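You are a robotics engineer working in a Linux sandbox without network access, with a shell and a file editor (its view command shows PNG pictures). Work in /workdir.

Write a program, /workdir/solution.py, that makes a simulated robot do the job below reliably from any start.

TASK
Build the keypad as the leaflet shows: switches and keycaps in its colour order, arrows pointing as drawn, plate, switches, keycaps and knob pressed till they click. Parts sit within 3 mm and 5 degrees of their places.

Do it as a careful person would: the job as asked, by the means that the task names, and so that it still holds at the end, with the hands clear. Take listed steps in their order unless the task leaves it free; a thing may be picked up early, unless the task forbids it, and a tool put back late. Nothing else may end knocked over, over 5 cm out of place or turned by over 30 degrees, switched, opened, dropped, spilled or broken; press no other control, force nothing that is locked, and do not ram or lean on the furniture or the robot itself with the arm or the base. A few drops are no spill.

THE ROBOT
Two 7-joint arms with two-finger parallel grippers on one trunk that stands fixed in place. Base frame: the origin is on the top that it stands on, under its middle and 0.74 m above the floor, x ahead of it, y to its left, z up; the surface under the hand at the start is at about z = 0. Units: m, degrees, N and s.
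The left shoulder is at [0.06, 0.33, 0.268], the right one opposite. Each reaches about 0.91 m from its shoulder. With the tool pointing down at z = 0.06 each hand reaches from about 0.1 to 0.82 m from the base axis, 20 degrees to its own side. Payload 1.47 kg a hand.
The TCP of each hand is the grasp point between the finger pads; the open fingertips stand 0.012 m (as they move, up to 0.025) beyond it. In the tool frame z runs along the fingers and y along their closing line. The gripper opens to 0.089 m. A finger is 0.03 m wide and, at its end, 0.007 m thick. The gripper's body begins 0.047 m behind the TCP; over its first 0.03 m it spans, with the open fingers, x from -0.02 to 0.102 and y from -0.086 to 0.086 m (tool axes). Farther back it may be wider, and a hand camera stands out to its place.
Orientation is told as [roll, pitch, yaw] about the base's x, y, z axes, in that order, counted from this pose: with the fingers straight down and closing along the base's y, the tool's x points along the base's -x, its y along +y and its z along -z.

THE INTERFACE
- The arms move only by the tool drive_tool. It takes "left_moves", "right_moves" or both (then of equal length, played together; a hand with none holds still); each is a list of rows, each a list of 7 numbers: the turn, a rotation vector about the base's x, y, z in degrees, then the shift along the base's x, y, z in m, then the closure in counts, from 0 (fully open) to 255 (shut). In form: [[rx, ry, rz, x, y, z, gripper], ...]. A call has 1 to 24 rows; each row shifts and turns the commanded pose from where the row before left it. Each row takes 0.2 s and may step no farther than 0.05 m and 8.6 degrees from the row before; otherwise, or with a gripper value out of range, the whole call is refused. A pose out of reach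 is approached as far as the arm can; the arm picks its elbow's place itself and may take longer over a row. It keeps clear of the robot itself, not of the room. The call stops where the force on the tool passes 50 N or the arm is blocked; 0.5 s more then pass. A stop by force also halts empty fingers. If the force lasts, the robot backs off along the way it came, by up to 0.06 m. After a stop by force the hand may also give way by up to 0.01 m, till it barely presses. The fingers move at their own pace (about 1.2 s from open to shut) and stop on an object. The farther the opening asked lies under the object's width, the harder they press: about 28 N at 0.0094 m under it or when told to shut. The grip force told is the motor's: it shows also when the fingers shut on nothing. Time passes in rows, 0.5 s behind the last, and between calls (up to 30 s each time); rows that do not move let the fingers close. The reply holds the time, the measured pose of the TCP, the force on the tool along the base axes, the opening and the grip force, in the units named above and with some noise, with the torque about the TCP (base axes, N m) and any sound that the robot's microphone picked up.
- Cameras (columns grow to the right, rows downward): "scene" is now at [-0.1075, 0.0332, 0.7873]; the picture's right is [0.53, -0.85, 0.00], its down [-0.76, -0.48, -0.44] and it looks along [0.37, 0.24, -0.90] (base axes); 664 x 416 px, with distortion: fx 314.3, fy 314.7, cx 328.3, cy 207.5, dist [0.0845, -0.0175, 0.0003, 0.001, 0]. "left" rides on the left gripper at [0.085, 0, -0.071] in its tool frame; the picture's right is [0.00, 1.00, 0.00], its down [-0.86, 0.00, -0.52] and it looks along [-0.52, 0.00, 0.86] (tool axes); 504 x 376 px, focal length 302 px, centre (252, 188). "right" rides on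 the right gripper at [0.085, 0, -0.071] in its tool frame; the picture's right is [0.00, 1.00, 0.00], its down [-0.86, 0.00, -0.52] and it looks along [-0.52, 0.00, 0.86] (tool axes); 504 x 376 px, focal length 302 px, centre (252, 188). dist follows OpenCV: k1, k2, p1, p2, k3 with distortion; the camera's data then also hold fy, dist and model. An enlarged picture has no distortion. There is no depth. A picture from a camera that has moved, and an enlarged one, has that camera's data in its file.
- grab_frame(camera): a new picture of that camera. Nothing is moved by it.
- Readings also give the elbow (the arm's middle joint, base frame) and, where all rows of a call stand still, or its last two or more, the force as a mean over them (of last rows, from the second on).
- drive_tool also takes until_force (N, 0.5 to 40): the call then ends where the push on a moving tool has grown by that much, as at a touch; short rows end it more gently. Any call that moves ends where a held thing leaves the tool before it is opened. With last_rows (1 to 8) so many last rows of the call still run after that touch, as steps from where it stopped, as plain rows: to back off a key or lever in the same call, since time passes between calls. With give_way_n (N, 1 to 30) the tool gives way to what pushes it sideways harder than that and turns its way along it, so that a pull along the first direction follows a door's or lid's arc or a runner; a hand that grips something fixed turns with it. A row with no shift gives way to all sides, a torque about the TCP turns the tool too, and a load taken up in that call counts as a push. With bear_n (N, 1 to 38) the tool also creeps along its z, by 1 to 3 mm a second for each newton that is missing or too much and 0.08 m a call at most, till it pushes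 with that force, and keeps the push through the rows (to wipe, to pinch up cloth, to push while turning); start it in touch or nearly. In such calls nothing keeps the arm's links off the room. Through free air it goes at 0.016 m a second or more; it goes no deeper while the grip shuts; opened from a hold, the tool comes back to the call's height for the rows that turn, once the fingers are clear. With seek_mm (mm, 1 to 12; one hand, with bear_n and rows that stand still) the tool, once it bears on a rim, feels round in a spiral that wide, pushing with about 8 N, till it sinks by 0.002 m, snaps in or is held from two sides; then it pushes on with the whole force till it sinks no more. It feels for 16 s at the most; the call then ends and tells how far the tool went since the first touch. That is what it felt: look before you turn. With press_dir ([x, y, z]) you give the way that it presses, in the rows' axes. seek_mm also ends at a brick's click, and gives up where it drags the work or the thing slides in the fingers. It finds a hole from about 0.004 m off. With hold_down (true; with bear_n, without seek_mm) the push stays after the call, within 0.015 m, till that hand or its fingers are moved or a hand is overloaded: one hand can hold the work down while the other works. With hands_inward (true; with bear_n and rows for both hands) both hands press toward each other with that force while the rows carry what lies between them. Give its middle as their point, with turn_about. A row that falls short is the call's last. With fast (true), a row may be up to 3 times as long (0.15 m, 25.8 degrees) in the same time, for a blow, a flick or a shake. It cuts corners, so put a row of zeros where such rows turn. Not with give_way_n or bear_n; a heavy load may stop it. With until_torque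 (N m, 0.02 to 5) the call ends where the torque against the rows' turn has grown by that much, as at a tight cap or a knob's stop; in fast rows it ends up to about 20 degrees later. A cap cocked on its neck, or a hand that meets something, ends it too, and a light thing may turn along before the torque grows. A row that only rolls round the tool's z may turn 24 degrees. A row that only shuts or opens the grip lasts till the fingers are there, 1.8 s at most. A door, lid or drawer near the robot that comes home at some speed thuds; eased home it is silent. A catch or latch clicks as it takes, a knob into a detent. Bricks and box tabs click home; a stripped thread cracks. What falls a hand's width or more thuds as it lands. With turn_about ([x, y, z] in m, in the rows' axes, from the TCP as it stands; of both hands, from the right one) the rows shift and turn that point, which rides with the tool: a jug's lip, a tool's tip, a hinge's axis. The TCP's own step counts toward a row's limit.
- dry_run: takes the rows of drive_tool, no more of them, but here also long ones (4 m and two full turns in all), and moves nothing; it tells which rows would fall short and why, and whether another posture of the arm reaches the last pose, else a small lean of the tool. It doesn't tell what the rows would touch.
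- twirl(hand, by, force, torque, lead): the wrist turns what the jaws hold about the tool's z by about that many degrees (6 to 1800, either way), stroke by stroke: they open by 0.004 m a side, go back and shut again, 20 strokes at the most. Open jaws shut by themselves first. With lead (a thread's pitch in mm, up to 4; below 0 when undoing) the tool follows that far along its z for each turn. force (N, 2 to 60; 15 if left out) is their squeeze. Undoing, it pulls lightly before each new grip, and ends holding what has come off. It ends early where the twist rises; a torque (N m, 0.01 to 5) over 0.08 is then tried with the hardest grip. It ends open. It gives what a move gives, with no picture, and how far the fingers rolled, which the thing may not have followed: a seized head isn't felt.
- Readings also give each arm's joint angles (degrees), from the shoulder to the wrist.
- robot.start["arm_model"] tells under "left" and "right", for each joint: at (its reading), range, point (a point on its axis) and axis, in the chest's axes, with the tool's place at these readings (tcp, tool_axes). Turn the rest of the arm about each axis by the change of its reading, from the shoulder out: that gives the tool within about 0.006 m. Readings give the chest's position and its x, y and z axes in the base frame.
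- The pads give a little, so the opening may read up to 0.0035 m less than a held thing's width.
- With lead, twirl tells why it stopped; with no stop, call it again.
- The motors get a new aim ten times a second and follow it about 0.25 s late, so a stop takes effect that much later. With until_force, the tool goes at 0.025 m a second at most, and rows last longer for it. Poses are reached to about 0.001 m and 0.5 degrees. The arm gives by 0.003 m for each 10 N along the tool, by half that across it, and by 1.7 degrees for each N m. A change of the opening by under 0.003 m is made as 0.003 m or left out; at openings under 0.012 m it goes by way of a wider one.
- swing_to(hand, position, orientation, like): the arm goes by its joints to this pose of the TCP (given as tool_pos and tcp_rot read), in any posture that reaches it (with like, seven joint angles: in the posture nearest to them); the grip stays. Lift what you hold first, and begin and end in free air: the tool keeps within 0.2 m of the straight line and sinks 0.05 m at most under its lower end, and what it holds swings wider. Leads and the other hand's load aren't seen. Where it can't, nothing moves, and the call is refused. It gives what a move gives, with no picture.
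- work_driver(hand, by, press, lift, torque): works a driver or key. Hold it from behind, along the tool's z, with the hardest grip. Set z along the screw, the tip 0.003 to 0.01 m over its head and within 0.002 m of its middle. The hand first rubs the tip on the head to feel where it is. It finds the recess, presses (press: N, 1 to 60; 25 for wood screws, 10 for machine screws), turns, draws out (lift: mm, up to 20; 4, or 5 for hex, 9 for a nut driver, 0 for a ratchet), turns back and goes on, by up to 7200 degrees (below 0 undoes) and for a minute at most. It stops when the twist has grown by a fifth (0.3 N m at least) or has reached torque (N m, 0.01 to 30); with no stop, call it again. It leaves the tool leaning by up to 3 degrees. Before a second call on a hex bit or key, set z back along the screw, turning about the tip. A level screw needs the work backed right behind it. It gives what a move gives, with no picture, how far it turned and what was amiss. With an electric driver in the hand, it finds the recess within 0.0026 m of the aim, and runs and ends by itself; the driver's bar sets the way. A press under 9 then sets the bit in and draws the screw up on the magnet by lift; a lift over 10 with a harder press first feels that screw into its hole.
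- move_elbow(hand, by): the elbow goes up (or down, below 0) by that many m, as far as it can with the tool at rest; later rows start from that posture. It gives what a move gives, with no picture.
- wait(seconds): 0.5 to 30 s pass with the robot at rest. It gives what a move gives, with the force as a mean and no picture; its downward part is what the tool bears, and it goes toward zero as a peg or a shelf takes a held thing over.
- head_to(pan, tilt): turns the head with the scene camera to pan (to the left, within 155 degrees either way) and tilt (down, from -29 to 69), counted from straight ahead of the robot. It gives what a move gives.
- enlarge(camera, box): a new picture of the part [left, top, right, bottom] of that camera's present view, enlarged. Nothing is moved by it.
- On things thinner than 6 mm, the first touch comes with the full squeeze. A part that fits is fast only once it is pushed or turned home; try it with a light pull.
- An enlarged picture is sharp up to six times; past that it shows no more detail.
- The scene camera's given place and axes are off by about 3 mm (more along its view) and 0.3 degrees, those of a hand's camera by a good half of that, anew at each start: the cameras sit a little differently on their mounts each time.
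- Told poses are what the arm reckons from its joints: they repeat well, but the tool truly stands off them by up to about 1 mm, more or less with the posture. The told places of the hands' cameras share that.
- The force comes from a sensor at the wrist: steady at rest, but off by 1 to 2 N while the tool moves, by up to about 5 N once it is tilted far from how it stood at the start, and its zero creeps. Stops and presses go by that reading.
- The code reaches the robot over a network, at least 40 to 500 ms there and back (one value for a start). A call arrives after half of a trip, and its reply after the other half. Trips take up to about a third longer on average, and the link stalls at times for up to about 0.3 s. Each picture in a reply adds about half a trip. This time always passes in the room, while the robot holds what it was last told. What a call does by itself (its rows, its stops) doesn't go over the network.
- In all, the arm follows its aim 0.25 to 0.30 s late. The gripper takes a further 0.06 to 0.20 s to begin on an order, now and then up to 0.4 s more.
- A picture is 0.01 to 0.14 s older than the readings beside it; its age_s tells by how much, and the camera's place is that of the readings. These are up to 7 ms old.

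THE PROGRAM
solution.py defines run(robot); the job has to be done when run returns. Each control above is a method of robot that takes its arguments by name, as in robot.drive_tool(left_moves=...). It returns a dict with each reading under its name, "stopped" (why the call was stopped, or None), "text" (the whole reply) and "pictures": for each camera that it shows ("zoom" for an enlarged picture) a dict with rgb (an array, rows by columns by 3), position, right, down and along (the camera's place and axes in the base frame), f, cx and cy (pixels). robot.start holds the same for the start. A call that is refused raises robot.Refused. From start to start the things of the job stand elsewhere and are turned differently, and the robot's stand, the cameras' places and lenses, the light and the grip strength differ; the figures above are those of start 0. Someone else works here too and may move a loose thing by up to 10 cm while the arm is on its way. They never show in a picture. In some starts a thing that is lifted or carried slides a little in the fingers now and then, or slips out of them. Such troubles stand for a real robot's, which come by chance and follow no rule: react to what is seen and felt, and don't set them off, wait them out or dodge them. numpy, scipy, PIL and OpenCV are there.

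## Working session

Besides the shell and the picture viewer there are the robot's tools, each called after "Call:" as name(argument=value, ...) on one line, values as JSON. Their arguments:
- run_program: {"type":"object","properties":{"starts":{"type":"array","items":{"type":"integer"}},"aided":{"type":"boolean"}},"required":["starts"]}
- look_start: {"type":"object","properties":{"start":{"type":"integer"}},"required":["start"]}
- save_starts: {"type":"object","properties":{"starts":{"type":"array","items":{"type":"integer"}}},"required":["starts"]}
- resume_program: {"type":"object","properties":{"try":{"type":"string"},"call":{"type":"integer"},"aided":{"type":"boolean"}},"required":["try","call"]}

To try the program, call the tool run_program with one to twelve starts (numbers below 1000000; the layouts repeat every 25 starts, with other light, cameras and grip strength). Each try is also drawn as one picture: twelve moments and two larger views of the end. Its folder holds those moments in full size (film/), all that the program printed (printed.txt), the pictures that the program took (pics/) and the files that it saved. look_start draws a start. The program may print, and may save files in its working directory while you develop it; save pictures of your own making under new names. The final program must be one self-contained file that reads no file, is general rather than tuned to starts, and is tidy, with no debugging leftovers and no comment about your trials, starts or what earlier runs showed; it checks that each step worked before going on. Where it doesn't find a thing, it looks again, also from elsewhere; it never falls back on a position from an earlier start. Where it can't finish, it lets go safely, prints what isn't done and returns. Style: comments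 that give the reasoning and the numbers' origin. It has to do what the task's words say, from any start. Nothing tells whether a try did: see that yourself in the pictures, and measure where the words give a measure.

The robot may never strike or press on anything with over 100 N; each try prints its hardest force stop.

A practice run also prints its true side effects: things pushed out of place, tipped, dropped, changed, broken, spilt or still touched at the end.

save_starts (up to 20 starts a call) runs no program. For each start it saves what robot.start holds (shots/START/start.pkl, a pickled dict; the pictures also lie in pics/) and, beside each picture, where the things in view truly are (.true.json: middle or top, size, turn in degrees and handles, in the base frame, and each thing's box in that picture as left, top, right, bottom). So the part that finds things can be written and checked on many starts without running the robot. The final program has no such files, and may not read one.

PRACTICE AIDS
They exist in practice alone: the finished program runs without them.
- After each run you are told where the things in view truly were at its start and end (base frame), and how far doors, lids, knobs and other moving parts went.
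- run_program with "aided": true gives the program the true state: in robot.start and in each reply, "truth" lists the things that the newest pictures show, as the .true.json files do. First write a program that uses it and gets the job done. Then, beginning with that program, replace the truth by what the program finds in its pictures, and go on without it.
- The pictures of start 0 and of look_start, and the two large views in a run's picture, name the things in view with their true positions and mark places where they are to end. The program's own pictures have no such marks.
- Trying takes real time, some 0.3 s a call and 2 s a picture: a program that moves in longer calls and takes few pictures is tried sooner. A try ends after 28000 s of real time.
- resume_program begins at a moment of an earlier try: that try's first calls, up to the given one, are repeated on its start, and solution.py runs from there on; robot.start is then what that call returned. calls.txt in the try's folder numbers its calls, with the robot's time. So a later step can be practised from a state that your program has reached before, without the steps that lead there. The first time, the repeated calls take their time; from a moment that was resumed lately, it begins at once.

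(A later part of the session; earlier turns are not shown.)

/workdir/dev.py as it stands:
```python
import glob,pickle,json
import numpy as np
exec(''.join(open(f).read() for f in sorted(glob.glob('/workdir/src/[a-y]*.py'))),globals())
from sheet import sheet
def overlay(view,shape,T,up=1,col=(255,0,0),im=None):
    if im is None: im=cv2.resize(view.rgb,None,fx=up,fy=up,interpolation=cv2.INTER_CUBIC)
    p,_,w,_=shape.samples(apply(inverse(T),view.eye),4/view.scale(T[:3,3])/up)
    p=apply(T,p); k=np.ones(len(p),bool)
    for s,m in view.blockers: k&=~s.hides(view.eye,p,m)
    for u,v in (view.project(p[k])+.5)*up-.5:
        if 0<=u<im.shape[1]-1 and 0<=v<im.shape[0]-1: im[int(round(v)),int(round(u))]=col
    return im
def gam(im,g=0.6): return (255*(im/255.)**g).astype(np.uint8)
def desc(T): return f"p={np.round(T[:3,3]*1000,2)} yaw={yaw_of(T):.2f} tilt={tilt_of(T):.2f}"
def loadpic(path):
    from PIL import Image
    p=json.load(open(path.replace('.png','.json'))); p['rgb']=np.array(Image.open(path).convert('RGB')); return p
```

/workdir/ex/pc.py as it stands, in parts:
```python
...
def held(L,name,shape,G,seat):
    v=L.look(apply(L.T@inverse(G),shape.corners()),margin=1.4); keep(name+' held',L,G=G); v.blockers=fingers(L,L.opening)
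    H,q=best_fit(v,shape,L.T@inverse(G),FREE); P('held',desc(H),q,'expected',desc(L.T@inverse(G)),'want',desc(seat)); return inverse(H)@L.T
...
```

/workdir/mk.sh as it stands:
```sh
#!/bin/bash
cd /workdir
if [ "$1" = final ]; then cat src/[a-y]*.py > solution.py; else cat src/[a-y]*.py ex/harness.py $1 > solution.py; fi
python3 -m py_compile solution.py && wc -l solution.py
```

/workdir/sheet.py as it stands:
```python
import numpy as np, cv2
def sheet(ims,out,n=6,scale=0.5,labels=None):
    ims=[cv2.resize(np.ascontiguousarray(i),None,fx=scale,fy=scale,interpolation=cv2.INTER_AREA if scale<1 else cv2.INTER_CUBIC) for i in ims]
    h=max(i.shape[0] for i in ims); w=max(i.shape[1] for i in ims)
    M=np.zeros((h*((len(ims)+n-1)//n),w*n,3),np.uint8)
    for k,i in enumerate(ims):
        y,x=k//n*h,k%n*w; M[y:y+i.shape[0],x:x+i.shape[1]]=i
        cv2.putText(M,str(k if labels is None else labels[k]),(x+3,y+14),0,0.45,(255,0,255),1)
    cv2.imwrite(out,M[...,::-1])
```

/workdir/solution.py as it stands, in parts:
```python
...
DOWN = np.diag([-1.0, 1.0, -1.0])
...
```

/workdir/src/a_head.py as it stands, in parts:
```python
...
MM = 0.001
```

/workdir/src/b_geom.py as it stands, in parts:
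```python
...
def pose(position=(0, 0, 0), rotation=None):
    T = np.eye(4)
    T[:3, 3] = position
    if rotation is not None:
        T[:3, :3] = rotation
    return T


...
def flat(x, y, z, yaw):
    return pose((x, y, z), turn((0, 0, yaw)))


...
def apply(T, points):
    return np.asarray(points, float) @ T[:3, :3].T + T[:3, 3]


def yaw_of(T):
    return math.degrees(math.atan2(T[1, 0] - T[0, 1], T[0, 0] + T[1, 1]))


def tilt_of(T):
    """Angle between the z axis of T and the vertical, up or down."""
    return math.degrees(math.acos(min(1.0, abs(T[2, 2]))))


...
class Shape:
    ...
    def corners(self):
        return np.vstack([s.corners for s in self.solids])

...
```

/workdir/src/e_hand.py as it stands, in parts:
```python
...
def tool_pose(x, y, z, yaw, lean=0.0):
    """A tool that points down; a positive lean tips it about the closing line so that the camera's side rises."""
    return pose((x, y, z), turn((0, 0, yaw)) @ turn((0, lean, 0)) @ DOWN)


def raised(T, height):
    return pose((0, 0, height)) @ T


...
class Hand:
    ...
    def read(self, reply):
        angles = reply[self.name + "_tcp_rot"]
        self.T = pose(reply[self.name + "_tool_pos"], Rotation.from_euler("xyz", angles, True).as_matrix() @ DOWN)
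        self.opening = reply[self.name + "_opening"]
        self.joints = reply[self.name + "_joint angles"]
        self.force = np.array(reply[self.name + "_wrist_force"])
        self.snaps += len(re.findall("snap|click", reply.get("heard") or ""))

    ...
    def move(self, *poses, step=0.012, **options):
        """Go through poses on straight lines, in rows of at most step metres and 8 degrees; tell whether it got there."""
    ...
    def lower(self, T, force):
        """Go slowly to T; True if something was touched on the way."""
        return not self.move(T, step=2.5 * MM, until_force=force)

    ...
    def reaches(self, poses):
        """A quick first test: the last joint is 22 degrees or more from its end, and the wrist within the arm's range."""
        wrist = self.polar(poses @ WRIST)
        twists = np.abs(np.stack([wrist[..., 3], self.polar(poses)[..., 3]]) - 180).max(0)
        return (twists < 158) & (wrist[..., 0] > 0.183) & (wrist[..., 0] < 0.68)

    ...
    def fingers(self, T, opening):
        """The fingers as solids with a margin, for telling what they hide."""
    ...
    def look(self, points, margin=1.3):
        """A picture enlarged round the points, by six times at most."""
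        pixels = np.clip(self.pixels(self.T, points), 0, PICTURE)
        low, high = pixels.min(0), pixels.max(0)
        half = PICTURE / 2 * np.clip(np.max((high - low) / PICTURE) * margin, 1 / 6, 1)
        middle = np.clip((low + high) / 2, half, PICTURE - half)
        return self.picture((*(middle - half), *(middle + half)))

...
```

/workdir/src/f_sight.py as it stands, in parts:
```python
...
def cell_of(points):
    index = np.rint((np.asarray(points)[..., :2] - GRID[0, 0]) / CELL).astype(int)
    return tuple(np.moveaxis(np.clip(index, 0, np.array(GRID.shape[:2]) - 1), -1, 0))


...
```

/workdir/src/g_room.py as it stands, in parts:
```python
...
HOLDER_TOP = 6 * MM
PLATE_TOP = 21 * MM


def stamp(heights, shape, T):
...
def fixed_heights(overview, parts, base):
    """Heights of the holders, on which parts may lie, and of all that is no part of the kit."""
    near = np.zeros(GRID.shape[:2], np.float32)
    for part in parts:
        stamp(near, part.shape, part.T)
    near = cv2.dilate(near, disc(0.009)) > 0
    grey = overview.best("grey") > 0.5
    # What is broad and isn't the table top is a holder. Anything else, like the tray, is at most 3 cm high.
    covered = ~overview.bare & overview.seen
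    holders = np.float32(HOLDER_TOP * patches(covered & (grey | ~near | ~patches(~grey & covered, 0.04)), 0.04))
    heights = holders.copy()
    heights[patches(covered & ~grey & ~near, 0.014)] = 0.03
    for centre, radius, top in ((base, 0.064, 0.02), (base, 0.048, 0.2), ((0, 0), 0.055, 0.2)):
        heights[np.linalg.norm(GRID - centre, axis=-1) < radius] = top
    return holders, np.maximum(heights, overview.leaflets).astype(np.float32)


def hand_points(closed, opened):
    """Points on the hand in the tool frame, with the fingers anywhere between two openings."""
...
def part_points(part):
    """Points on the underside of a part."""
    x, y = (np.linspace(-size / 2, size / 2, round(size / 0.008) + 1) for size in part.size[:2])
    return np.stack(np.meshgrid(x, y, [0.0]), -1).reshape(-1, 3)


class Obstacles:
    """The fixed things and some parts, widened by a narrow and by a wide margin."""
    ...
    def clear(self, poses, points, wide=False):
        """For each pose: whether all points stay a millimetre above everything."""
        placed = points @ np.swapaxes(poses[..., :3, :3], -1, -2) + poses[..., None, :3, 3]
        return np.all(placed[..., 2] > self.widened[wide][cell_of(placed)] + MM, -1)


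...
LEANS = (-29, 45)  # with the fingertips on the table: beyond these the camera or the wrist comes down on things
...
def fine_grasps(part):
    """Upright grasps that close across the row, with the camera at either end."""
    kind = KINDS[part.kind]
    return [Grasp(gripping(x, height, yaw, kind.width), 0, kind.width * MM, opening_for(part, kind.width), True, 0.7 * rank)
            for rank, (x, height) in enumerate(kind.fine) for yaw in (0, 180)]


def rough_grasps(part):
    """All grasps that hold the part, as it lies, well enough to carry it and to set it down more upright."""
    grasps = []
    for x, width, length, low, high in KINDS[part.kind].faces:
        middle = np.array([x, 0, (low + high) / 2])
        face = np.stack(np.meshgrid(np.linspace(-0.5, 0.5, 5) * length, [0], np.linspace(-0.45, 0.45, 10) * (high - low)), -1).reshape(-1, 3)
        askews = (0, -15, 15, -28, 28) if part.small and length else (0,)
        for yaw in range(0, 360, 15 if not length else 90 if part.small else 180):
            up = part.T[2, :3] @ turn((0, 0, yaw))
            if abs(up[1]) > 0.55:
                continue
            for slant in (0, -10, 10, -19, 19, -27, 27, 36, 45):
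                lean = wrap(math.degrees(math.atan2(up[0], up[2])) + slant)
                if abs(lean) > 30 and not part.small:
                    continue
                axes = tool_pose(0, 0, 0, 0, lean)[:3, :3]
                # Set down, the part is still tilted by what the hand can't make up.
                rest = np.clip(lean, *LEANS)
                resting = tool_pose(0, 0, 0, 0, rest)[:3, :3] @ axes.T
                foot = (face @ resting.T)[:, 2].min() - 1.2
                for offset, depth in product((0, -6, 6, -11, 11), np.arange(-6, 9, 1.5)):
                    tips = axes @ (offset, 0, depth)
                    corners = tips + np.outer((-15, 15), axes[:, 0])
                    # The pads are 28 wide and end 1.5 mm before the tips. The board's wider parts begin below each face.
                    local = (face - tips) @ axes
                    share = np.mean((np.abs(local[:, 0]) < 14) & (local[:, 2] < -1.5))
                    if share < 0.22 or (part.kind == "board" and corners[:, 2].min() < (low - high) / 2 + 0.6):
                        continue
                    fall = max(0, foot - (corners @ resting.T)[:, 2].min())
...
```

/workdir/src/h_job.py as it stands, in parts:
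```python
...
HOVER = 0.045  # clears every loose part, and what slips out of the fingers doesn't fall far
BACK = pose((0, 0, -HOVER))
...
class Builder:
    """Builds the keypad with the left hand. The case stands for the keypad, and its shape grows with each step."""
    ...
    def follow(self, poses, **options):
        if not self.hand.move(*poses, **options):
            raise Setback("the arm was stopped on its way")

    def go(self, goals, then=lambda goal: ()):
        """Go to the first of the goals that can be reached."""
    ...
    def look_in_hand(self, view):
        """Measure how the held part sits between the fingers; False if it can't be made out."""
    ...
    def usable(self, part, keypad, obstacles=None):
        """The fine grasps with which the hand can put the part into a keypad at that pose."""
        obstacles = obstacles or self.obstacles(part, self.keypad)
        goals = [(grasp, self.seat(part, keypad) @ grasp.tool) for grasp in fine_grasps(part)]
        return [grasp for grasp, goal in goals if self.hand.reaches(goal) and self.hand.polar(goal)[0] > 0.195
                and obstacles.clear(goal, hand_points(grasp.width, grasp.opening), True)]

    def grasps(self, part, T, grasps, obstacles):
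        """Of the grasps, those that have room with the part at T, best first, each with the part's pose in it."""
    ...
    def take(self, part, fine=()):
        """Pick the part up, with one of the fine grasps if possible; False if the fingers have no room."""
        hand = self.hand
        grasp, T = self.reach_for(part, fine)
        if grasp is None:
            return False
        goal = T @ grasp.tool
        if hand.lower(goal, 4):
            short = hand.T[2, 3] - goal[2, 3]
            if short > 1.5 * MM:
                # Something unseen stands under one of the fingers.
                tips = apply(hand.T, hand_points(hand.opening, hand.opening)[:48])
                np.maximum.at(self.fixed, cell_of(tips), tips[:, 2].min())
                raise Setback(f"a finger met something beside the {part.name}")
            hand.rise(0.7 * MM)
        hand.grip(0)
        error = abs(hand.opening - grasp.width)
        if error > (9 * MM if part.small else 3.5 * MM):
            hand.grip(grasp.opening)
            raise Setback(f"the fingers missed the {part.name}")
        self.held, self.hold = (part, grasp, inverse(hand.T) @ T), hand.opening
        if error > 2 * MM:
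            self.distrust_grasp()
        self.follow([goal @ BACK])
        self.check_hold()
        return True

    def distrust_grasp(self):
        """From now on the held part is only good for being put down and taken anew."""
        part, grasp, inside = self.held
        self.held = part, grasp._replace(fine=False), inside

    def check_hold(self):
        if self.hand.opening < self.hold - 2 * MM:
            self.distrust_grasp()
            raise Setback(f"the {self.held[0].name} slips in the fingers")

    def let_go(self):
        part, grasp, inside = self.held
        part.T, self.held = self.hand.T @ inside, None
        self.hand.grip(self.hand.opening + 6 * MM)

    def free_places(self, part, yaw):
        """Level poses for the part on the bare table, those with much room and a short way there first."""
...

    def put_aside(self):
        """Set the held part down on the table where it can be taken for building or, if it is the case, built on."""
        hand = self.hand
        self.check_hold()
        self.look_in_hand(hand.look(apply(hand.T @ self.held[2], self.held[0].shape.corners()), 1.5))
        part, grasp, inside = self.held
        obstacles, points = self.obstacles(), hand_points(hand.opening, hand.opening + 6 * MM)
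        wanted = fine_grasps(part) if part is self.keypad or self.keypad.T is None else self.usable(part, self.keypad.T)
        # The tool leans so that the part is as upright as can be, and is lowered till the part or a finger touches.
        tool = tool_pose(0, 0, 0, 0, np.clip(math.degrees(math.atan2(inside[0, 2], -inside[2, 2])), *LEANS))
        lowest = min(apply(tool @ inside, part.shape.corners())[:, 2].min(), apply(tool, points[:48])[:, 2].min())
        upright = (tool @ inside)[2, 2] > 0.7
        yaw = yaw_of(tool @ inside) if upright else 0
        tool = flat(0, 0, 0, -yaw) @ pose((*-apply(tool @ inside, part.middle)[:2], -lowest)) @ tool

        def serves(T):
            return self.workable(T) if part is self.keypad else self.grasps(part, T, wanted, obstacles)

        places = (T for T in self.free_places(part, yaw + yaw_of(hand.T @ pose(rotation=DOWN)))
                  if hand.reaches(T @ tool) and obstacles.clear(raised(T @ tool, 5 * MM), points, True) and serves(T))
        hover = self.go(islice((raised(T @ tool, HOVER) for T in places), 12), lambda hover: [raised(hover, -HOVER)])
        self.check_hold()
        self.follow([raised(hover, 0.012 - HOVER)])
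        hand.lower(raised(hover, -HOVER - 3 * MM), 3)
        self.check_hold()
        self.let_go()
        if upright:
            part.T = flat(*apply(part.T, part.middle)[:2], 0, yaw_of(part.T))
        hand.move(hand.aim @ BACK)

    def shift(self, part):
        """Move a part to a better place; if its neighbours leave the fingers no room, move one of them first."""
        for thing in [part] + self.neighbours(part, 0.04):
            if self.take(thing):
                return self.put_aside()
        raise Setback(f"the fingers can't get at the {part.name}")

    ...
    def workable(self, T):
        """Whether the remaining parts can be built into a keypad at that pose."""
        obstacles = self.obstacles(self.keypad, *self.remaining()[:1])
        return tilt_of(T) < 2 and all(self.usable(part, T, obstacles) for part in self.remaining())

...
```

Call:
resume_program(try="034_start3", call=200)

```text
start 3: the program ran to its end; ended at 272 s after 73 calls; force stops 0; side effects: none; picture: runs/035_start3/film.png
truly, at the start (base frame, m): keypad case middle [0.268, 0.229, 0.01], turned -77.0 degrees; keypad board middle [0.38, 0.143, 0.014], turned 23.0 degrees; switch plate middle [0.27, 0.04, 0.017], turned -90.0 degrees; red key switch middle [0.168, 0.212, 0.008], turned -166.0 degrees; blue key switch middle [0.375, 0.363, 0.014], turned 176.0 degrees; brown key switch middle [0.073, 0.248, 0.008], turned 38.0 degrees; yellow key switch middle [0.119, 0.184, 0.008], turned 141.0 degrees; green keycap middle [0.394, 0.4, 0.008], turned 15.0 degrees; orange keycap middle [0.401, 0.282, 0.006], turned 88.0 degrees; volume knob middle [0.151, 0.258, 0.008], turned -22.0 degrees; phone case pack middle [0.748, 0.016, 0.248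], turned -90.0 degrees; leaflet middle [0.551, 0.23, 0.133], turned -91.0 degrees; earphone pack middle [0.738, -0.137, 0.248], turned -90.0 degrees; switch holder middle [0.272, 0.384, 0.003], turned -91.0 degrees; plate holder middle [0.27, 0.04, 0.007], turned -90.0 degrees; scrap tray middle [0.31, -0.14, 0.013], turned -90.0 degrees
truly, at the end (base frame, m): keypad case middle [0.264, 0.224, 0.01], turned -76.0 degrees; keypad board middle [0.265, 0.224, 0.022], turned -76.0 degrees; switch plate middle [0.264, 0.224, 0.019], turned -76.0 degrees; red key switch middle [0.254, 0.268, 0.024], turned -166.0 degrees; blue key switch middle [0.258, 0.249, 0.024], turned -166.0 degrees; brown key switch middle [0.073, 0.248, 0.008], turned 38.0 degrees; yellow key switch middle [0.119, 0.184, 0.008], turned 141.0 degrees; green keycap middle [0.394, 0.4, 0.008], turned 15.0 degrees; orange keycap middle [0.401, 0.282, 0.006], turned 88.0 degrees; purple keycap middle [0.29, 0.517, 0.006], turned 5.0 degrees; volume knob middle [0.151, 0.258, 0.008], turned -22.0 degrees; plate holder middle [0.27, 0.04, 0.007], turned -90.0 degrees; switch holder middle [0.272, 0.384, 0.003], turned -91.0 degrees; clear dome middle [0.345, -0.453, 0.026], turned -90.0 degrees; camera parts holder middle [0.28, -0.495, 0.003], turned -90.0 degrees; leaflet middle [0.549, -0.35, 0.133], turned -90.0 degrees
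19 1.5 [-0.05  0.32 -0.95] ['95:ok', '90:ok', '86:ok', '83:ok', '80:X', '77:X', '74:X', '70:X', '66:X']
19 5 [-0.05  0.32 -0.95] ['95:ok', '90:ok', '86:ok', '83:ok', '80:X', '77:X', '74:X', '70:X', '66:X']
23 1.5 [-0.06  0.39 -0.92] ['95:ok', '90:ok', '86:ok', '83:ok', '80:ok', '77:ok', '74:ok', '70:X', '66:X']
23 5 [-0.06  0.39 -0.92] ['95:ok', '90:ok', '86:ok', '83:ok', '80:ok', '77:ok', '74:X', '70:X', '66:X']
27 1.5 [-0.07  0.45 -0.89] ['95:ok', '90:ok', '86:ok', '83:ok', '80:ok', '77:ok', '74:ok', '70:X', '66:X']
27 5 [-0.07  0.45 -0.89] ['95:ok', '90:ok', '86:ok', '83:ok', '80:ok', '77:ok', '74:ok', '70:X', '66:X']
31 1.5 [-0.08  0.51 -0.86] ['95:ok', '90:ok', '86:ok', '83:ok', '80:ok', '77:ok', '74:ok', '70:X', '66:X']
31 5 [-0.08  0.51 -0.86] ['95:ok', '90:ok', '86:ok', '83:ok', '80:ok', '77:ok', '74:ok', '70:X', '66:X']
```

```bash
cd /workdir && head -5 runs/035_start3/log.txt | cut -c1-260; tail -3 runs/035_start3/log.txt | cut -c1-260; python3 - <<'E'
import cv2,numpy as np,glob
from dev import *
ims=[cv2.resize(cv2.imread(f),None,fx=1.25,fy=1.25) for f in ('runs/035_start3/base.png','runs/034_start3/pics/018_left.png')]
cv2.imwrite('v.png',np.hstack(ims))
E
```

```text
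19 1.5 80 row 2 (row 2: the arm would meet the robot's body; short by 0.006 m and 0.0 degrees; no clear posture reaches the last pose from here; it does with the tool turned by [-2.0, 14.0, 5.0] degrees about t
19 1.5 77 row 2 (row 2: the arm would meet the robot's body; short by 0.014 m and 0.0 degrees; no clear posture reaches the last pose from here; it does with the tool turned by [9.0, 12.0, 3.0] degrees about th
19 1.5 74 row 2 (row 2: the arm would meet the robot's body; short by 0.024 m and 0.0 degrees; no clear posture reaches the last pose from here)
19 1.5 70 row 2 (row 2: the arm would meet the robot's body; short by 0.037 m and 0.0 degrees; no clear posture reaches the last pose from here)
19 1.5 66 row 2 (row 2: the arm would meet the robot's body; short by 0.046 m and 1.0 degrees; no clear posture reaches the last pose from here)
31 1.5 66 row 2 (row 2: the arm would meet the robot's body; short by 0.027 m and 0.0 degrees; no clear posture reaches the last pose from here)
31 5 70 row 2 (row 2: the arm would meet the robot's body; short by 0.018 m and 0.0 degrees; no clear posture reaches the last pose from here; it does with the tool turned by [4.0, -25.0, -15.0] degrees about
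31 5 66 row 2 (row 2: the arm would meet the robot's body; short by 0.027 m and 0.0 degrees; no clear posture reaches the last pose from here)
```

View /workdir/v.png

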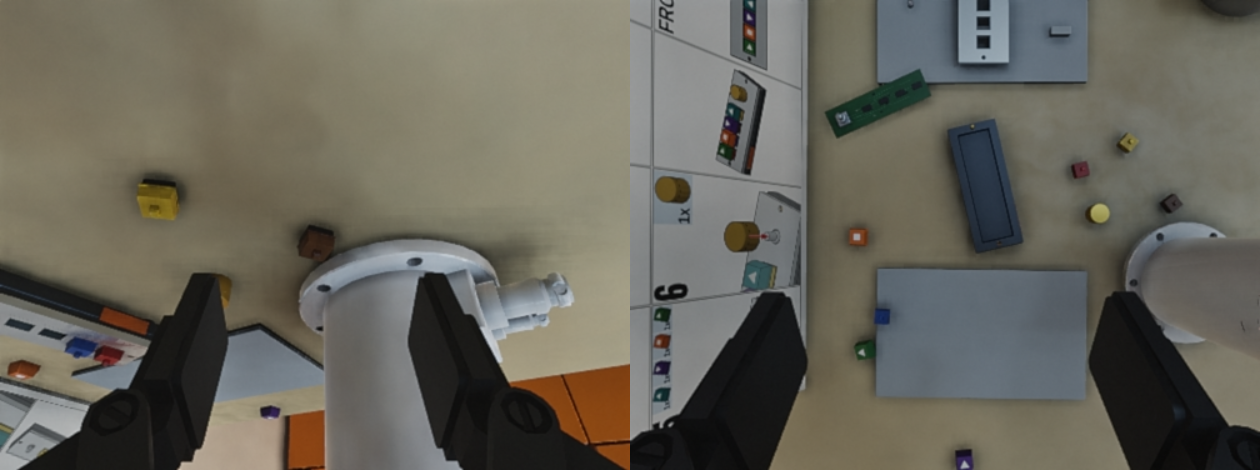

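```bash
cd /workdir && python3 - <<'E'
p='src/g_room.py'; s=open(p).read()
s=s.replace("""    for centre, radius, top in ((base, 0.064, 0.02), (base, 0.048, 0.2), ((0, 0), 0.055, 0.2)):
""","""    # The arm's flange, the margin that the robot keeps from it, the arm's column, and the foot of the camera mast.
    for centre, radius, top in ((base, 0.063, 0.009), (base, 0.059, 0.02), (base, 0.048, 0.2), ((0, 0), 0.055, 0.2)):
""")
open(p,'w').write(s)
E
cat > t12.py <<'E'
from dev import *
import types,time
class H(Hand):
    def __init__(s): s.base=np.array([0.06,0.33]); s.aim=tool_pose(0.26,0.24,0.1,90); s.opening=0.06
b=Builder.__new__(Builder); b.hand=H(); b.parts=kit(); b.keypad=b.parts[0]; b.built=[]; b.held=None
P={p.name:p for p in b.parts}
b.fixed=np.zeros(GRID.shape[:2],np.float32)
for centre, radius, top in ((b.hand.base, 0.063, 0.009), (b.hand.base, 0.059, 0.02), (b.hand.base, 0.048, 0.2), ((0, 0), 0.055, 0.2)):
    b.fixed[np.linalg.norm(GRID - centre, axis=-1) < radius] = top
ob=Obstacles(b.fixed,[])
for name in ('brown switch','green keycap','knob'):
  p=P[name]
  for r in (0.076,0.08,0.083,0.09,0.1):
    out=[]
    for yaw in range(0,90,9):
        p.T=flat(.06,.33,0,-81)@flat(r,0,0,yaw); t=time.time()
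        gs=b.grasps(p,p.T,rough_grasps(p),ob)
        out.append(f"{len(gs)}:{gs[0][0].askew:+d}/{tilt_of(gs[0][0].tool):.0f}" if gs else '-')
    print(name,r,out,round(time.time()-t,2))
E
python3 t12.py
```

```text
brown switch 0.076 ['-', '-', '-', '-', '-', '-', '-', '-', '-', '-'] 0.08
brown switch 0.08 ['1:+0/27', '-', '-', '1:-28/27', '-', '-', '-', '1:+28/27', '1:+15/27', '-'] 0.08
brown switch 0.083 ['3:+0/27', '2:+0/27', '3:+0/27', '2:-28/27', '1:-28/27', '-', '1:+28/27', '2:+28/27', '2:+15/27', '2:+0/27'] 0.08
brown switch 0.09 ['11:+0/27', '9:+0/27', '10:+0/27', '9:+0/27', '10:-15/27', '10:+0/27', '10:+15/27', '9:+0/27', '10:+0/27', '8:+0/27'] 0.08
brown switch 0.1 ['22:+0/27', '21:+0/27', '19:+0/27', '17:+0/27', '19:+0/27', '18:+0/27', '19:+0/27', '18:+0/27', '17:+0/27', '21:+0/27'] 0.08
green keycap 0.076 ['-', '-', '-', '-', '-', '-', '-', '-', '-', '-'] 0.08
green keycap 0.08 ['1:+0/27', '1:-15/27', '1:-15/27', '1:-28/27', '1:-28/27', '-', '1:+28/27', '1:+28/27', '1:+15/27', '2:+0/27'] 0.08
green keycap 0.083 ['3:+0/27', '2:-15/27', '3:-15/27', '2:-28/27', '1:-28/27', '2:+28/27', '1:+28/27', '2:+28/27', '3:+15/27', '2:+0/27'] 0.08
green keycap 0.09 ['9:+0/27', '7:+0/27', '7:+0/27', '6:+0/27', '9:-15/27', '10:+28/27', '9:+15/27', '7:+0/27', '6:+0/27', '7:+0/27'] 0.08
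green keycap 0.1 ['16:+0/27', '17:+0/27', '13:+0/27', '13:+0/27', '16:+0/27', '16:+0/27', '16:+0/27', '13:+0/27', '14:+0/27', '17:+0/27'] 0.08
knob 0.076 ['1:+0/27', '2:+0/27', '2:+0/27', '2:+0/27', '2:+0/27', '1:+0/27', '2:+0/27', '2:+0/27', '2:+0/27', '2:+0/27'] 0.36
knob 0.08 ['3:+0/27', '4:+0/27', '3:+0/27', '3:+0/27', '4:+0/27', '3:+0/27', '4:+0/27', '3:+0/27', '3:+0/27', '4:+0/27'] 0.36
knob 0.083 ['5:+0/27', '4:+0/27', '5:+0/27', '5:+0/27', '4:+0/27', '5:+0/27', '4:+0/27', '5:+0/27', '5:+0/27', '4:+0/27'] 0.39
knob 0.09 ['18:+0/27', '13:+0/27', '17:+0/27', '17:+0/27', '13:+0/27', '18:+0/27', '13:+0/27', '17:+0/27', '17:+0/27', '13:+0/27'] 0.35
knob 0.1 ['23:+0/27', '28:+0/27', '24:+0/27', '23:+0/27', '28:+0/27', '23:+0/27', '28:+0/27', '24:+0/27', '23:+0/27', '28:+0/27'] 0.34
```

```bash
cd /workdir && python3 - <<'E'
p='src/g_room.py'; s=open(p).read()
s=s.replace("askews = (0, -15, 15, -28, 28) if","askews = (0, -15, 15, -28, 28, -41, 41) if")
s=s.replace("product((0, -6, 6, -11, 11), np.arange(-6, 9, 1.5))","product((0, -3, 3, -6, 6, -11, 11), np.arange(-6, 9, 1.2))")
open(p,'w').write(s)
p='src/h_job.py'; s=open(p).read()
s=s.replace("""                # Something unseen stands under one of the fingers.
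                tips = apply(hand.T, hand_points(hand.opening, hand.opening)[:48])
                np.maximum.at(self.fixed, cell_of(tips), tips[:, 2].min())
                raise""","""                self.note_touch()
                raise""")
s=s.replace("""    def distrust_grasp(self):""","""    def note_touch(self):
        \"\"\"Something unseen stands under the fingers or their load: keep off that spot from now on.\"\"\"
        points = hand_points(self.hand.opening, self.hand.opening)[:TIP_POINTS]
        if self.held:
            points = np.vstack([points, apply(self.held[2], part_points(self.held[0]))])
        points = apply(self.hand.T, points)
        np.maximum.at(self.fixed, cell_of(points), points[:, 2].min())

    def distrust_grasp(self):""")
s=s.replace("[:48]","[:TIP_POINTS]")
a=s.index("    def put_aside(self):"); b=s.index("    def shift(self, part):")
s=s[:a]+'''    def setting_down(self):
        """Tool poses that set the held part down where it can be taken for building or, if it is the case, built on."""
        hand = self.hand
        part, _, inside = self.held
        obstacles, points = self.obstacles(), hand_points(hand.opening, hand.opening + 6 * MM)
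        wanted = fine_grasps(part) if part is self.keypad or self.keypad.T is None else self.usable(part, self.keypad.T)
        # The tool leans so that the part is as upright as can be, and is lowered till the part or a finger touches.
        tool = tool_pose(0, 0, 0, 0, np.clip(math.degrees(math.atan2(inside[0, 2], -inside[2, 2])), *LEANS))
        lowest = min(apply(tool @ inside, part.shape.corners())[:, 2].min(), apply(tool, points[:TIP_POINTS])[:, 2].min())
        yaw = yaw_of(tool @ inside) if (tool @ inside)[2, 2] > 0.7 else 0
        tool = flat(0, 0, 0, -yaw) @ pose((*-apply(tool @ inside, part.middle)[:2], -lowest)) @ tool
        for T in self.free_places(part, yaw + yaw_of(hand.T @ pose(rotation=DOWN))):
            if hand.reaches(T @ tool) and obstacles.clear(raised(T @ tool, 5 * MM), points, True):
                if self.workable(T) if part is self.keypad else self.grasps(part, T, wanted, obstacles):
                    yield T @ tool

    def put_aside(self):
        """Set the held part down on the table, feeling the way: something may have been put there meanwhile."""
        hand, part = self.hand, self.held[0]
        self.check_hold()
        self.look_in_hand(hand.look(apply(hand.T @ self.held[2], part.shape.corners()), 1.5))
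        for last_try in (False, True):
            hover = self.go((raised(T, HOVER) for T in islice(self.setting_down(), 12)), lambda T: [raised(T, -HOVER)])
            self.check_hold()
            hand.lower(raised(hover, -HOVER - 3 * MM), 3)
            self.check_hold()
            # If the touch comes early at two places, the part just hangs lower than it seemed to.
            if hand.T[2, 3] < hover[2, 3] - HOVER + 6 * MM or last_try:
                break
            self.note_touch()
            self.follow([hover])
        self.let_go()
        if part.T[2, 2] > 0.7:
            part.T = flat(*apply(part.T, part.middle)[:2], 0, yaw_of(part.T))
        hand.move(hand.aim @ BACK)

'''+s[b:]
open(p,'w').write(s)
p='src/g_room.py'; s=open(p).read()
s=s.replace("PLATE_TOP = 21 * MM\n","PLATE_TOP = 21 * MM\nTIP_POINTS = 48  # so many of the hand's points come first, and lie on the fingertips\n")
open(p,'w').write(s)
E
python3 t12.py | head -10; ./mk.sh
```

```text
brown switch 0.076 ['1:+0/27', '-', '-', '-', '-', '-', '-', '1:+28/27', '-', '-'] 0.13
brown switch 0.08 ['3:+0/27', '2:-15/27', '3:-15/27', '3:-28/27', '3:-41/27', '3:-41/27', '3:+28/27', '3:+28/27', '2:+15/27', '3:+0/27'] 0.13
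brown switch 0.083 ['4:+0/27', '4:+0/27', '4:+0/27', '5:-28/27', '4:-28/27', '4:+41/27', '5:+28/27', '5:+15/27', '4:+15/27', '4:+0/27'] 0.14
brown switch 0.09 ['15:+0/27', '14:+0/27', '15:+0/27', '13:+0/27', '12:-15/27', '16:+0/27', '12:+15/27', '13:+0/27', '15:+0/27', '14:+0/27'] 0.15
brown switch 0.1 ['27:+0/27', '28:+0/27', '28:+0/27', '27:+0/27', '27:+0/27', '26:+0/27', '27:+0/27', '26:+0/27', '27:+0/27', '28:+0/27'] 0.15
green keycap 0.076 ['1:+0/27', '-', '1:-15/27', '1:-28/27', '-', '1:-41/27', '1:+41/27', '1:+28/27', '-', '-'] 0.15
green keycap 0.08 ['3:+0/27', '2:-15/27', '3:-15/27', '3:-28/27', '3:-41/27', '4:-41/27', '3:+41/27', '3:+28/27', '2:+15/27', '2:+15/27'] 0.14
green keycap 0.083 ['3:+0/27', '4:+0/27', '4:-15/27', '5:-15/27', '4:-28/27', '4:-28/27', '5:+28/27', '5:+15/27', '4:+15/27', '4:+0/27'] 0.14
green keycap 0.09 ['13:+0/27', '12:+0/27', '14:+0/27', '12:+0/27', '10:+0/27', '16:+0/27', '11:+0/27', '10:+0/27', '14:+0/27', '13:+0/27'] 0.15
green keycap 0.1 ['28:+0/27', '28:+0/27', '26:+0/27', '26:+0/27', '26:+0/27', '23:+0/27', '26:+0/27', '26:+0/27', '27:+0/27', '28:+0/27'] 0.16
1724 solution.py
```

Call:
run_program(starts=[0,3,4,5,6,7])

```text
start 0: the program ran to its end; ended at 690 s after 472 calls; force stops 0; side effects: none; picture: runs/036_start0/film.png
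truly, at the start (base frame, m): keypad case middle [0.371, 0.168, 0.01], turned 180.0 degrees; keypad board middle [0.193, 0.045, 0.019], turned 38.0 degrees; switch plate middle [0.315, 0.027, 0.017], turned -92.0 degrees; red key switch middle [0.225, 0.275, 0.008], turned 83.0 degrees; blue key switch middle [0.149, 0.145, 0.008], turned 142.0 degrees; brown key switch middle [0.181, 0.222, 0.008], turned 28.0 degrees; yellow key switch middle [0.252, 0.2, 0.008], turned -101.0 degrees; green keycap middle [0.305, 0.419, 0.012], turned -76.0 degrees; orange keycap middle [0.29, 0.528, 0.006], turned 170.0 degrees; purple keycap middle [0.049, 0.205, 0.006], turned 142.0 degrees; teal keycap middle [0.253, 0.156, 0.006], turned -74.0 degrees; volume knob middle [0.36, 0.294, 0.008], turned -83.0 degrees; plate holder middle [0.315, 0.027, 0.007], turned -92.0 degrees; leaflet middle [0.555, 0.22, 0.133], turned -89.0 degrees; switch holder middle [0.244, 0.406, 0.003], turned -82.0 degrees; scrap tray middle [0.31, -0.14, 0.013], turned -90.0 degrees
truly, at the end (base frame, m): keypad case middle [0.291, 0.239, 0.01], turned -171.0 degrees; switch plate middle [0.291, 0.239, 0.019], turned -171.0 degrees; red key switch middle [0.335, 0.247, 0.024], turned -81.0 degrees; blue key switch middle [0.316, 0.244, 0.024], turned 9.0 degrees; brown key switch middle [0.298, 0.24, 0.024], turned -81.0 degrees; yellow key switch middle [0.279, 0.237, 0.024], turned -81.0 degrees; green keycap middle [0.446, 0.236, 0.006], turned 174.0 degrees; orange keycap middle [0.29, 0.528, 0.006], turned 170.0 degrees; purple keycap middle [0.049, 0.205, 0.006], turned 142.0 degrees; teal keycap middle [0.253, 0.156, 0.006], turned -74.0 degrees; volume knob middle [0.36, 0.294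, 0.008], turned -83.0 degrees; leaflet middle [0.555, 0.22, 0.133], turned -89.0 degrees; plate holder middle [0.315, 0.027, 0.007], turned -92.0 degrees; switch holder middle [0.244, 0.406, 0.003], turned -82.0 degrees; clear dome middle [0.345, -0.453, 0.026], turned -90.0 degrees; camera parts holder middle [0.28, -0.495, 0.003], turned -90.0 degrees
Stopped because the fingers can't get at the green keycap. Not built in: green keycap, orange keycap, purple keycap, teal keycap, knob

start 3: the program ran to its end; ended at 784 s after 567 calls; force stops 0; side effects: none; picture: runs/036_start3/film.png
truly, at the start (base frame, m): keypad case middle [0.268, 0.229, 0.01], turned -77.0 degrees; keypad board middle [0.38, 0.143, 0.014], turned 23.0 degrees; switch plate middle [0.27, 0.04, 0.017], turned -90.0 degrees; red key switch middle [0.168, 0.212, 0.008], turned -166.0 degrees; blue key switch middle [0.375, 0.363, 0.014], turned 176.0 degrees; brown key switch middle [0.073, 0.248, 0.008], turned 38.0 degrees; yellow key switch middle [0.119, 0.184, 0.008], turned 141.0 degrees; green keycap middle [0.394, 0.4, 0.008], turned 15.0 degrees; orange keycap middle [0.401, 0.282, 0.006], turned 88.0 degrees; volume knob middle [0.151, 0.258, 0.008], turned -22.0 degrees; phone case pack middle [0.748, 0.016, 0.248], turned -90.0 degrees; leaflet middle [0.551, 0.23, 0.133], turned -91.0 degrees; earphone pack middle [0.738, -0.137, 0.248], turned -90.0 degrees; switch holder middle [0.272, 0.384, 0.003], turned -91.0 degrees; plate holder middle [0.27, 0.04, 0.007], turned -90.0 degrees; scrap tray middle [0.31, -0.14, 0.013], turned -90.0 degrees
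truly, at the end (base frame, m): keypad case middle [0.264, 0.236, 0.01], turned -78.0 degrees; switch plate middle [0.264, 0.236, 0.019], turned -78.0 degrees; yellow key switch middle [0.267, 0.224, 0.024], turned 101.0 degrees; green keycap middle [0.255, 0.28, 0.033], turned -78.0 degrees; orange keycap middle [0.259, 0.261, 0.033], turned 102.0 degrees; purple keycap middle [0.263, 0.242, 0.033], turned -78.0 degrees; teal keycap middle [0.267, 0.224, 0.033], turned -78.0 degrees; volume knob middle [0.272, 0.197, 0.03], turned 151.0 degrees; plate holder middle [0.27, 0.04, 0.007], turned -90.0 degrees; switch holder middle [0.272, 0.384, 0.003], turned -91.0 degrees; leaflet middle [0.551, 0.23, 0.133], turned -91.0 degrees; clear dome middle [0.345, -0.453, 0.026], turned -90.0 degrees; camera parts holder middle [0.28, -0.495, 0.003], turned -90.0 degrees; scrap tray middle [0.31, -0.14, 0.013], turned -90.0 degrees; leaflet middle [0.549, -0.35, 0.133], turned -90.0 degrees; new lens middle [0.2, -0.18, 0.012], turned -90.0 degrees

start 4: the program ran to its end; ended at 730 s after 523 calls; force stops 0; side effects: none; picture: runs/036_start4/film.png
truly, at the start (base frame, m): keypad case middle [0.311, 0.211, 0.01], turned 51.0 degrees; keypad board middle [0.151, -0.026, 0.015], turned -162.0 degrees; switch plate middle [0.286, 0.036, 0.017], turned -96.0 degrees; red key switch middle [0.103, 0.238, 0.008], turned 94.0 degrees; blue key switch middle [0.406, 0.254, 0.008], turned 127.0 degrees; brown key switch middle [0.198, 0.266, 0.008], turned -129.0 degrees; orange keycap middle [0.408, 0.488, 0.006], turned 25.0 degrees; teal keycap middle [0.366, 0.328, 0.012], turned -63.0 degrees; volume knob middle [0.199, 0.186, 0.008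], turned 11.0 degrees; phone case pack middle [0.748, 0.016, 0.248], turned -90.0 degrees; leaflet middle [0.543, 0.234, 0.133], turned -92.0 degrees; earphone pack middle [0.738, -0.137, 0.248], turned -90.0 degrees; plate holder middle [0.286, 0.036, 0.007], turned -96.0 degrees; switch holder middle [0.27, 0.387, 0.003], turned -90.0 degrees; scrap tray middle [0.31, -0.14, 0.013], turned -90.0 degrees; leaflet middle [0.549, -0.35, 0.133], turned -90.0 degrees
truly, at the end (base frame, m): keypad case middle [0.31, 0.213, 0.01], turned 52.0 degrees; keypad board middle [0.31, 0.213, 0.022], turned 52.0 degrees; switch plate middle [0.31, 0.213, 0.019], turned 52.0 degrees; red key switch middle [0.282, 0.177, 0.024], turned -128.0 degrees; blue key switch middle [0.294, 0.192, 0.024], turned 52.0 degrees; brown key switch middle [0.306, 0.207, 0.024], turned -38.0 degrees; green keycap middle [0.282, 0.177, 0.033], turned 52.0 degrees; orange keycap middle [0.294, 0.192, 0.033], turned -38.0 degrees; purple keycap middle [0.306, 0.207, 0.033], turned 52.0 degrees; teal keycap middle [0.318, 0.222, 0.033], turned 52.0 degrees; volume knob middle [0.335, 0.245, 0.03], turned -144.0 degrees; leaflet middle [0.543, 0.234, 0.133], turned -92.0 degrees; switch holder middle [0.27, 0.387, 0.003], turned -90.0 degrees; plate holder middle [0.286, 0.036, 0.007], turned -96.0 degrees; clear dome middle [0.345, -0.453, 0.026], turned -90.0 degrees; camera parts holder middle [0.28, -0.495, 0.003], turned -90.0 degrees

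start 5: the program ran to its end; ended at 814 s after 524 calls; force stops 0; side effects: none; picture: runs/036_start5/film.png
truly, at the start (base frame, m): keypad case middle [0.298, 0.159, 0.01], turned 1.0 degrees; keypad board middle [0.15, -0.001, 0.019], turned -64.0 degrees; switch plate middle [0.261, -0.026, 0.017], turned -83.0 degrees; red key switch middle [0.325, 0.224, 0.014], turned 169.0 degrees; blue key switch middle [0.419, 0.21, 0.008], turned 121.0 degrees; brown key switch middle [0.284, 0.278, 0.014], turned -179.0 degrees; yellow key switch middle [0.204, 0.101, 0.008], turned -56.0 degrees; green keycap middle [0.059, 0.243, 0.006], turned 120.0 degrees; orange keycap middle [0.197, 0.17, 0.006], turned 134.0 degrees; purple keycap middle [0.387, 0.102, 0.006], turned 172.0 degrees; volume knob middle [0.442, -0.125, 0.008], turned -58.0 degrees; leaflet middle [0.55, 0.124, 0.133], turned -90.0 degrees; phone case pack middle [0.748, -0.084, 0.248], turned -90.0 degrees; plate holder middle [0.261, -0.026, 0.007], turned -83.0 degrees; earphone pack middle [0.737, -0.237, 0.248], turned -90.0 degrees; switch holder middle [0.27, 0.287, 0.003], turned -90.0 degrees
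truly, at the end (base frame, m): keypad case middle [0.278, 0.163, 0.01], turned -5.0 degrees; keypad board middle [0.278, 0.163, 0.022], turned -5.0 degrees; switch plate middle [0.278, 0.163, 0.019], turned -5.0 degrees; red key switch middle [0.234, 0.167, 0.024], turned -5.0 degrees; blue key switch middle [0.253, 0.165, 0.024], turned -95.0 degrees; brown key switch middle [0.272, 0.164, 0.024], turned -5.0 degrees; yellow key switch middle [0.291, 0.162, 0.024], turned -95.0 degrees; green keycap middle [0.234, 0.167, 0.033], turned -5.0 degrees; orange keycap middle [0.253, 0.165, 0.033], turned -95.0 degrees; purple keycap middle [0.272, 0.164, 0.033], turned -5.0 degrees; teal keycap middle [0.291, 0.162, 0.033], turned -5.0 degrees; volume knob middle [0.318, 0.16, 0.03], turned 118.0 degrees; switch holder middle [0.27, 0.287, 0.003], turned -90.0 degrees; leaflet middle [0.55, 0.124, 0.133], turned -90.0 degrees; plate holder middle [0.261, -0.026, 0.007], turned -83.0 degrees; clear dome middle [0.345, -0.553, 0.026], turned -90.0 degrees

start 6: the program ran to its end; ended at 721 s after 499 calls; force stops 0; side effects: none; picture: runs/036_start6/film.png
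truly, at the start (base frame, m): keypad case middle [0.307, 0.144, 0.01], turned 26.0 degrees; keypad board middle [0.193, 0.291, 0.016], turned -91.0 degrees; switch plate middle [0.22, -0.01, 0.017], turned -90.0 degrees; red key switch middle [0.315, 0.238, 0.008], turned 158.0 degrees; brown key switch middle [0.307, 0.461, 0.008], turned 121.0 degrees; yellow key switch middle [0.072, 0.159, 0.008], turned -42.0 degrees; green keycap middle [0.238, 0.285, 0.012], turned 13.0 degrees; purple keycap middle [0.202, 0.186, 0.006], turned 0.0 degrees; teal keycap middle [0.117, 0.233, 0.006], turned -111.0 degrees; volume knob middle [0.093, 0.102, 0.008], turned -86.0 degrees; leaflet middle [0.5, 0.187, 0.133], turned -88.0 degrees; phone case pack middle [0.698, -0.034, 0.248], turned -90.0 degrees; card reader pack middle [0.695, 0.12, 0.488], turned -90.0 degrees; holder pack middle [0.7, -0.034, 0.488], turned -90.0 degrees; phone case pack middle [0.703, 0.273, 0.488], turned -90.0 degrees; earphone pack middle [0.687, -0.187, 0.248], turned -90.0 degrees
truly, at the end (base frame, m): keypad case middle [0.305, 0.142, 0.01], turned 27.0 degrees; keypad board middle [0.304, 0.143, 0.022], turned 27.0 degrees; switch plate middle [0.305, 0.142, 0.019], turned 27.0 degrees; red key switch middle [0.265, 0.122, 0.024], turned -63.0 degrees; green keycap middle [0.265, 0.122, 0.033], turned 27.0 degrees; orange keycap middle [0.282, 0.131, 0.033], turned -151.0 degrees; purple keycap middle [0.299, 0.139, 0.033], turned 27.0 degrees; teal keycap middle [0.316, 0.148, 0.033], turned 27.0 degrees; volume knob middle [0.34, 0.161, 0.03], turned 138.0 degrees; leaflet middle [0.5, 0.187, 0.133], turned -88.0 degrees; switch holder middle [0.268, 0.348, 0.003], turned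 -93.0 degrees; plate holder middle [0.22, -0.01, 0.007], turned -90.0 degrees; clear dome middle [0.295, -0.503, 0.026], turned -90.0 degrees; leaflet middle [0.499, -0.4, 0.133], turned -90.0 degrees; camera parts holder middle [0.23, -0.545, 0.003], turned -90.0 degrees; scrap tray middle [0.26, -0.19, 0.013], turned -90.0 degrees

start 7: the program ran to its end; ended at 711 s after 459 calls; force stops 0; side effects: none; picture: runs/036_start7/film.png
truly, at the start (base frame, m): keypad case middle [0.29, 0.224, 0.01], turned -85.0 degrees; keypad board middle [0.218, -0.041, 0.015], turned 92.0 degrees; switch plate middle [0.308, 0.042, 0.017], turned -97.0 degrees; red key switch middle [0.353, 0.231, 0.008], turned 94.0 degrees; blue key switch middle [0.396, 0.259, 0.008], turned 69.0 degrees; brown key switch middle [0.288, 0.433, 0.014], turned -118.0 degrees; yellow key switch middle [0.211, 0.267, 0.008], turned -152.0 degrees; green keycap middle [0.129, 0.252, 0.006], turned -30.0 degrees; purple keycap middle [0.105, 0.09, 0.006], turned 162.0 degrees; teal keycap middle [0.402, 0.194, 0.006], turned 91.0 degrees; volume knob middle [0.146, 0.116, 0.008], turned 115.0 degrees; plate holder middle [0.308, 0.042, 0.007], turned -97.0 degrees; leaflet middle [0.54, 0.226, 0.133], turned -90.0 degrees; switch holder middle [0.26, 0.411, 0.003], turned -76.0 degrees; scrap tray middle [0.31, -0.14, 0.013], turned -90.0 degrees; phone case pack middle [0.748, 0.016, 0.248], turned -90.0 degrees
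truly, at the end (base frame, m): keypad case middle [0.281, 0.225, 0.01], turned -85.0 degrees; keypad board middle [0.281, 0.225, 0.022], turned -85.0 degrees; switch plate middle [0.281, 0.225, 0.019], turned -85.0 degrees; red key switch middle [0.278, 0.27, 0.024], turned 95.0 degrees; blue key switch middle [0.279, 0.251, 0.024], turned 95.0 degrees; yellow key switch middle [0.282, 0.213, 0.024], turned -175.0 degrees; green keycap middle [0.278, 0.27, 0.033], turned -85.0 degrees; orange keycap middle [0.279, 0.251, 0.033], turned 95.0 degrees; purple keycap middle [0.281, 0.232, 0.033], turned -85.0 degrees; teal keycap middle [0.282, 0.213, 0.033], turned -85.0 degrees; volume knob middle [0.285, 0.185, 0.03], turned -158.0 degrees; plate holder middle [0.308, 0.042, 0.007], turned -97.0 degrees; leaflet middle [0.54, 0.226, 0.133], turned -90.0 degrees; switch holder middle [0.26, 0.411, 0.003], turned -76.0 degrees; clear dome middle [0.345, -0.453, 0.026], turned -90.0 degrees; camera parts holder middle [0.28, -0.495, 0.003], turned -90.0 degrees
```

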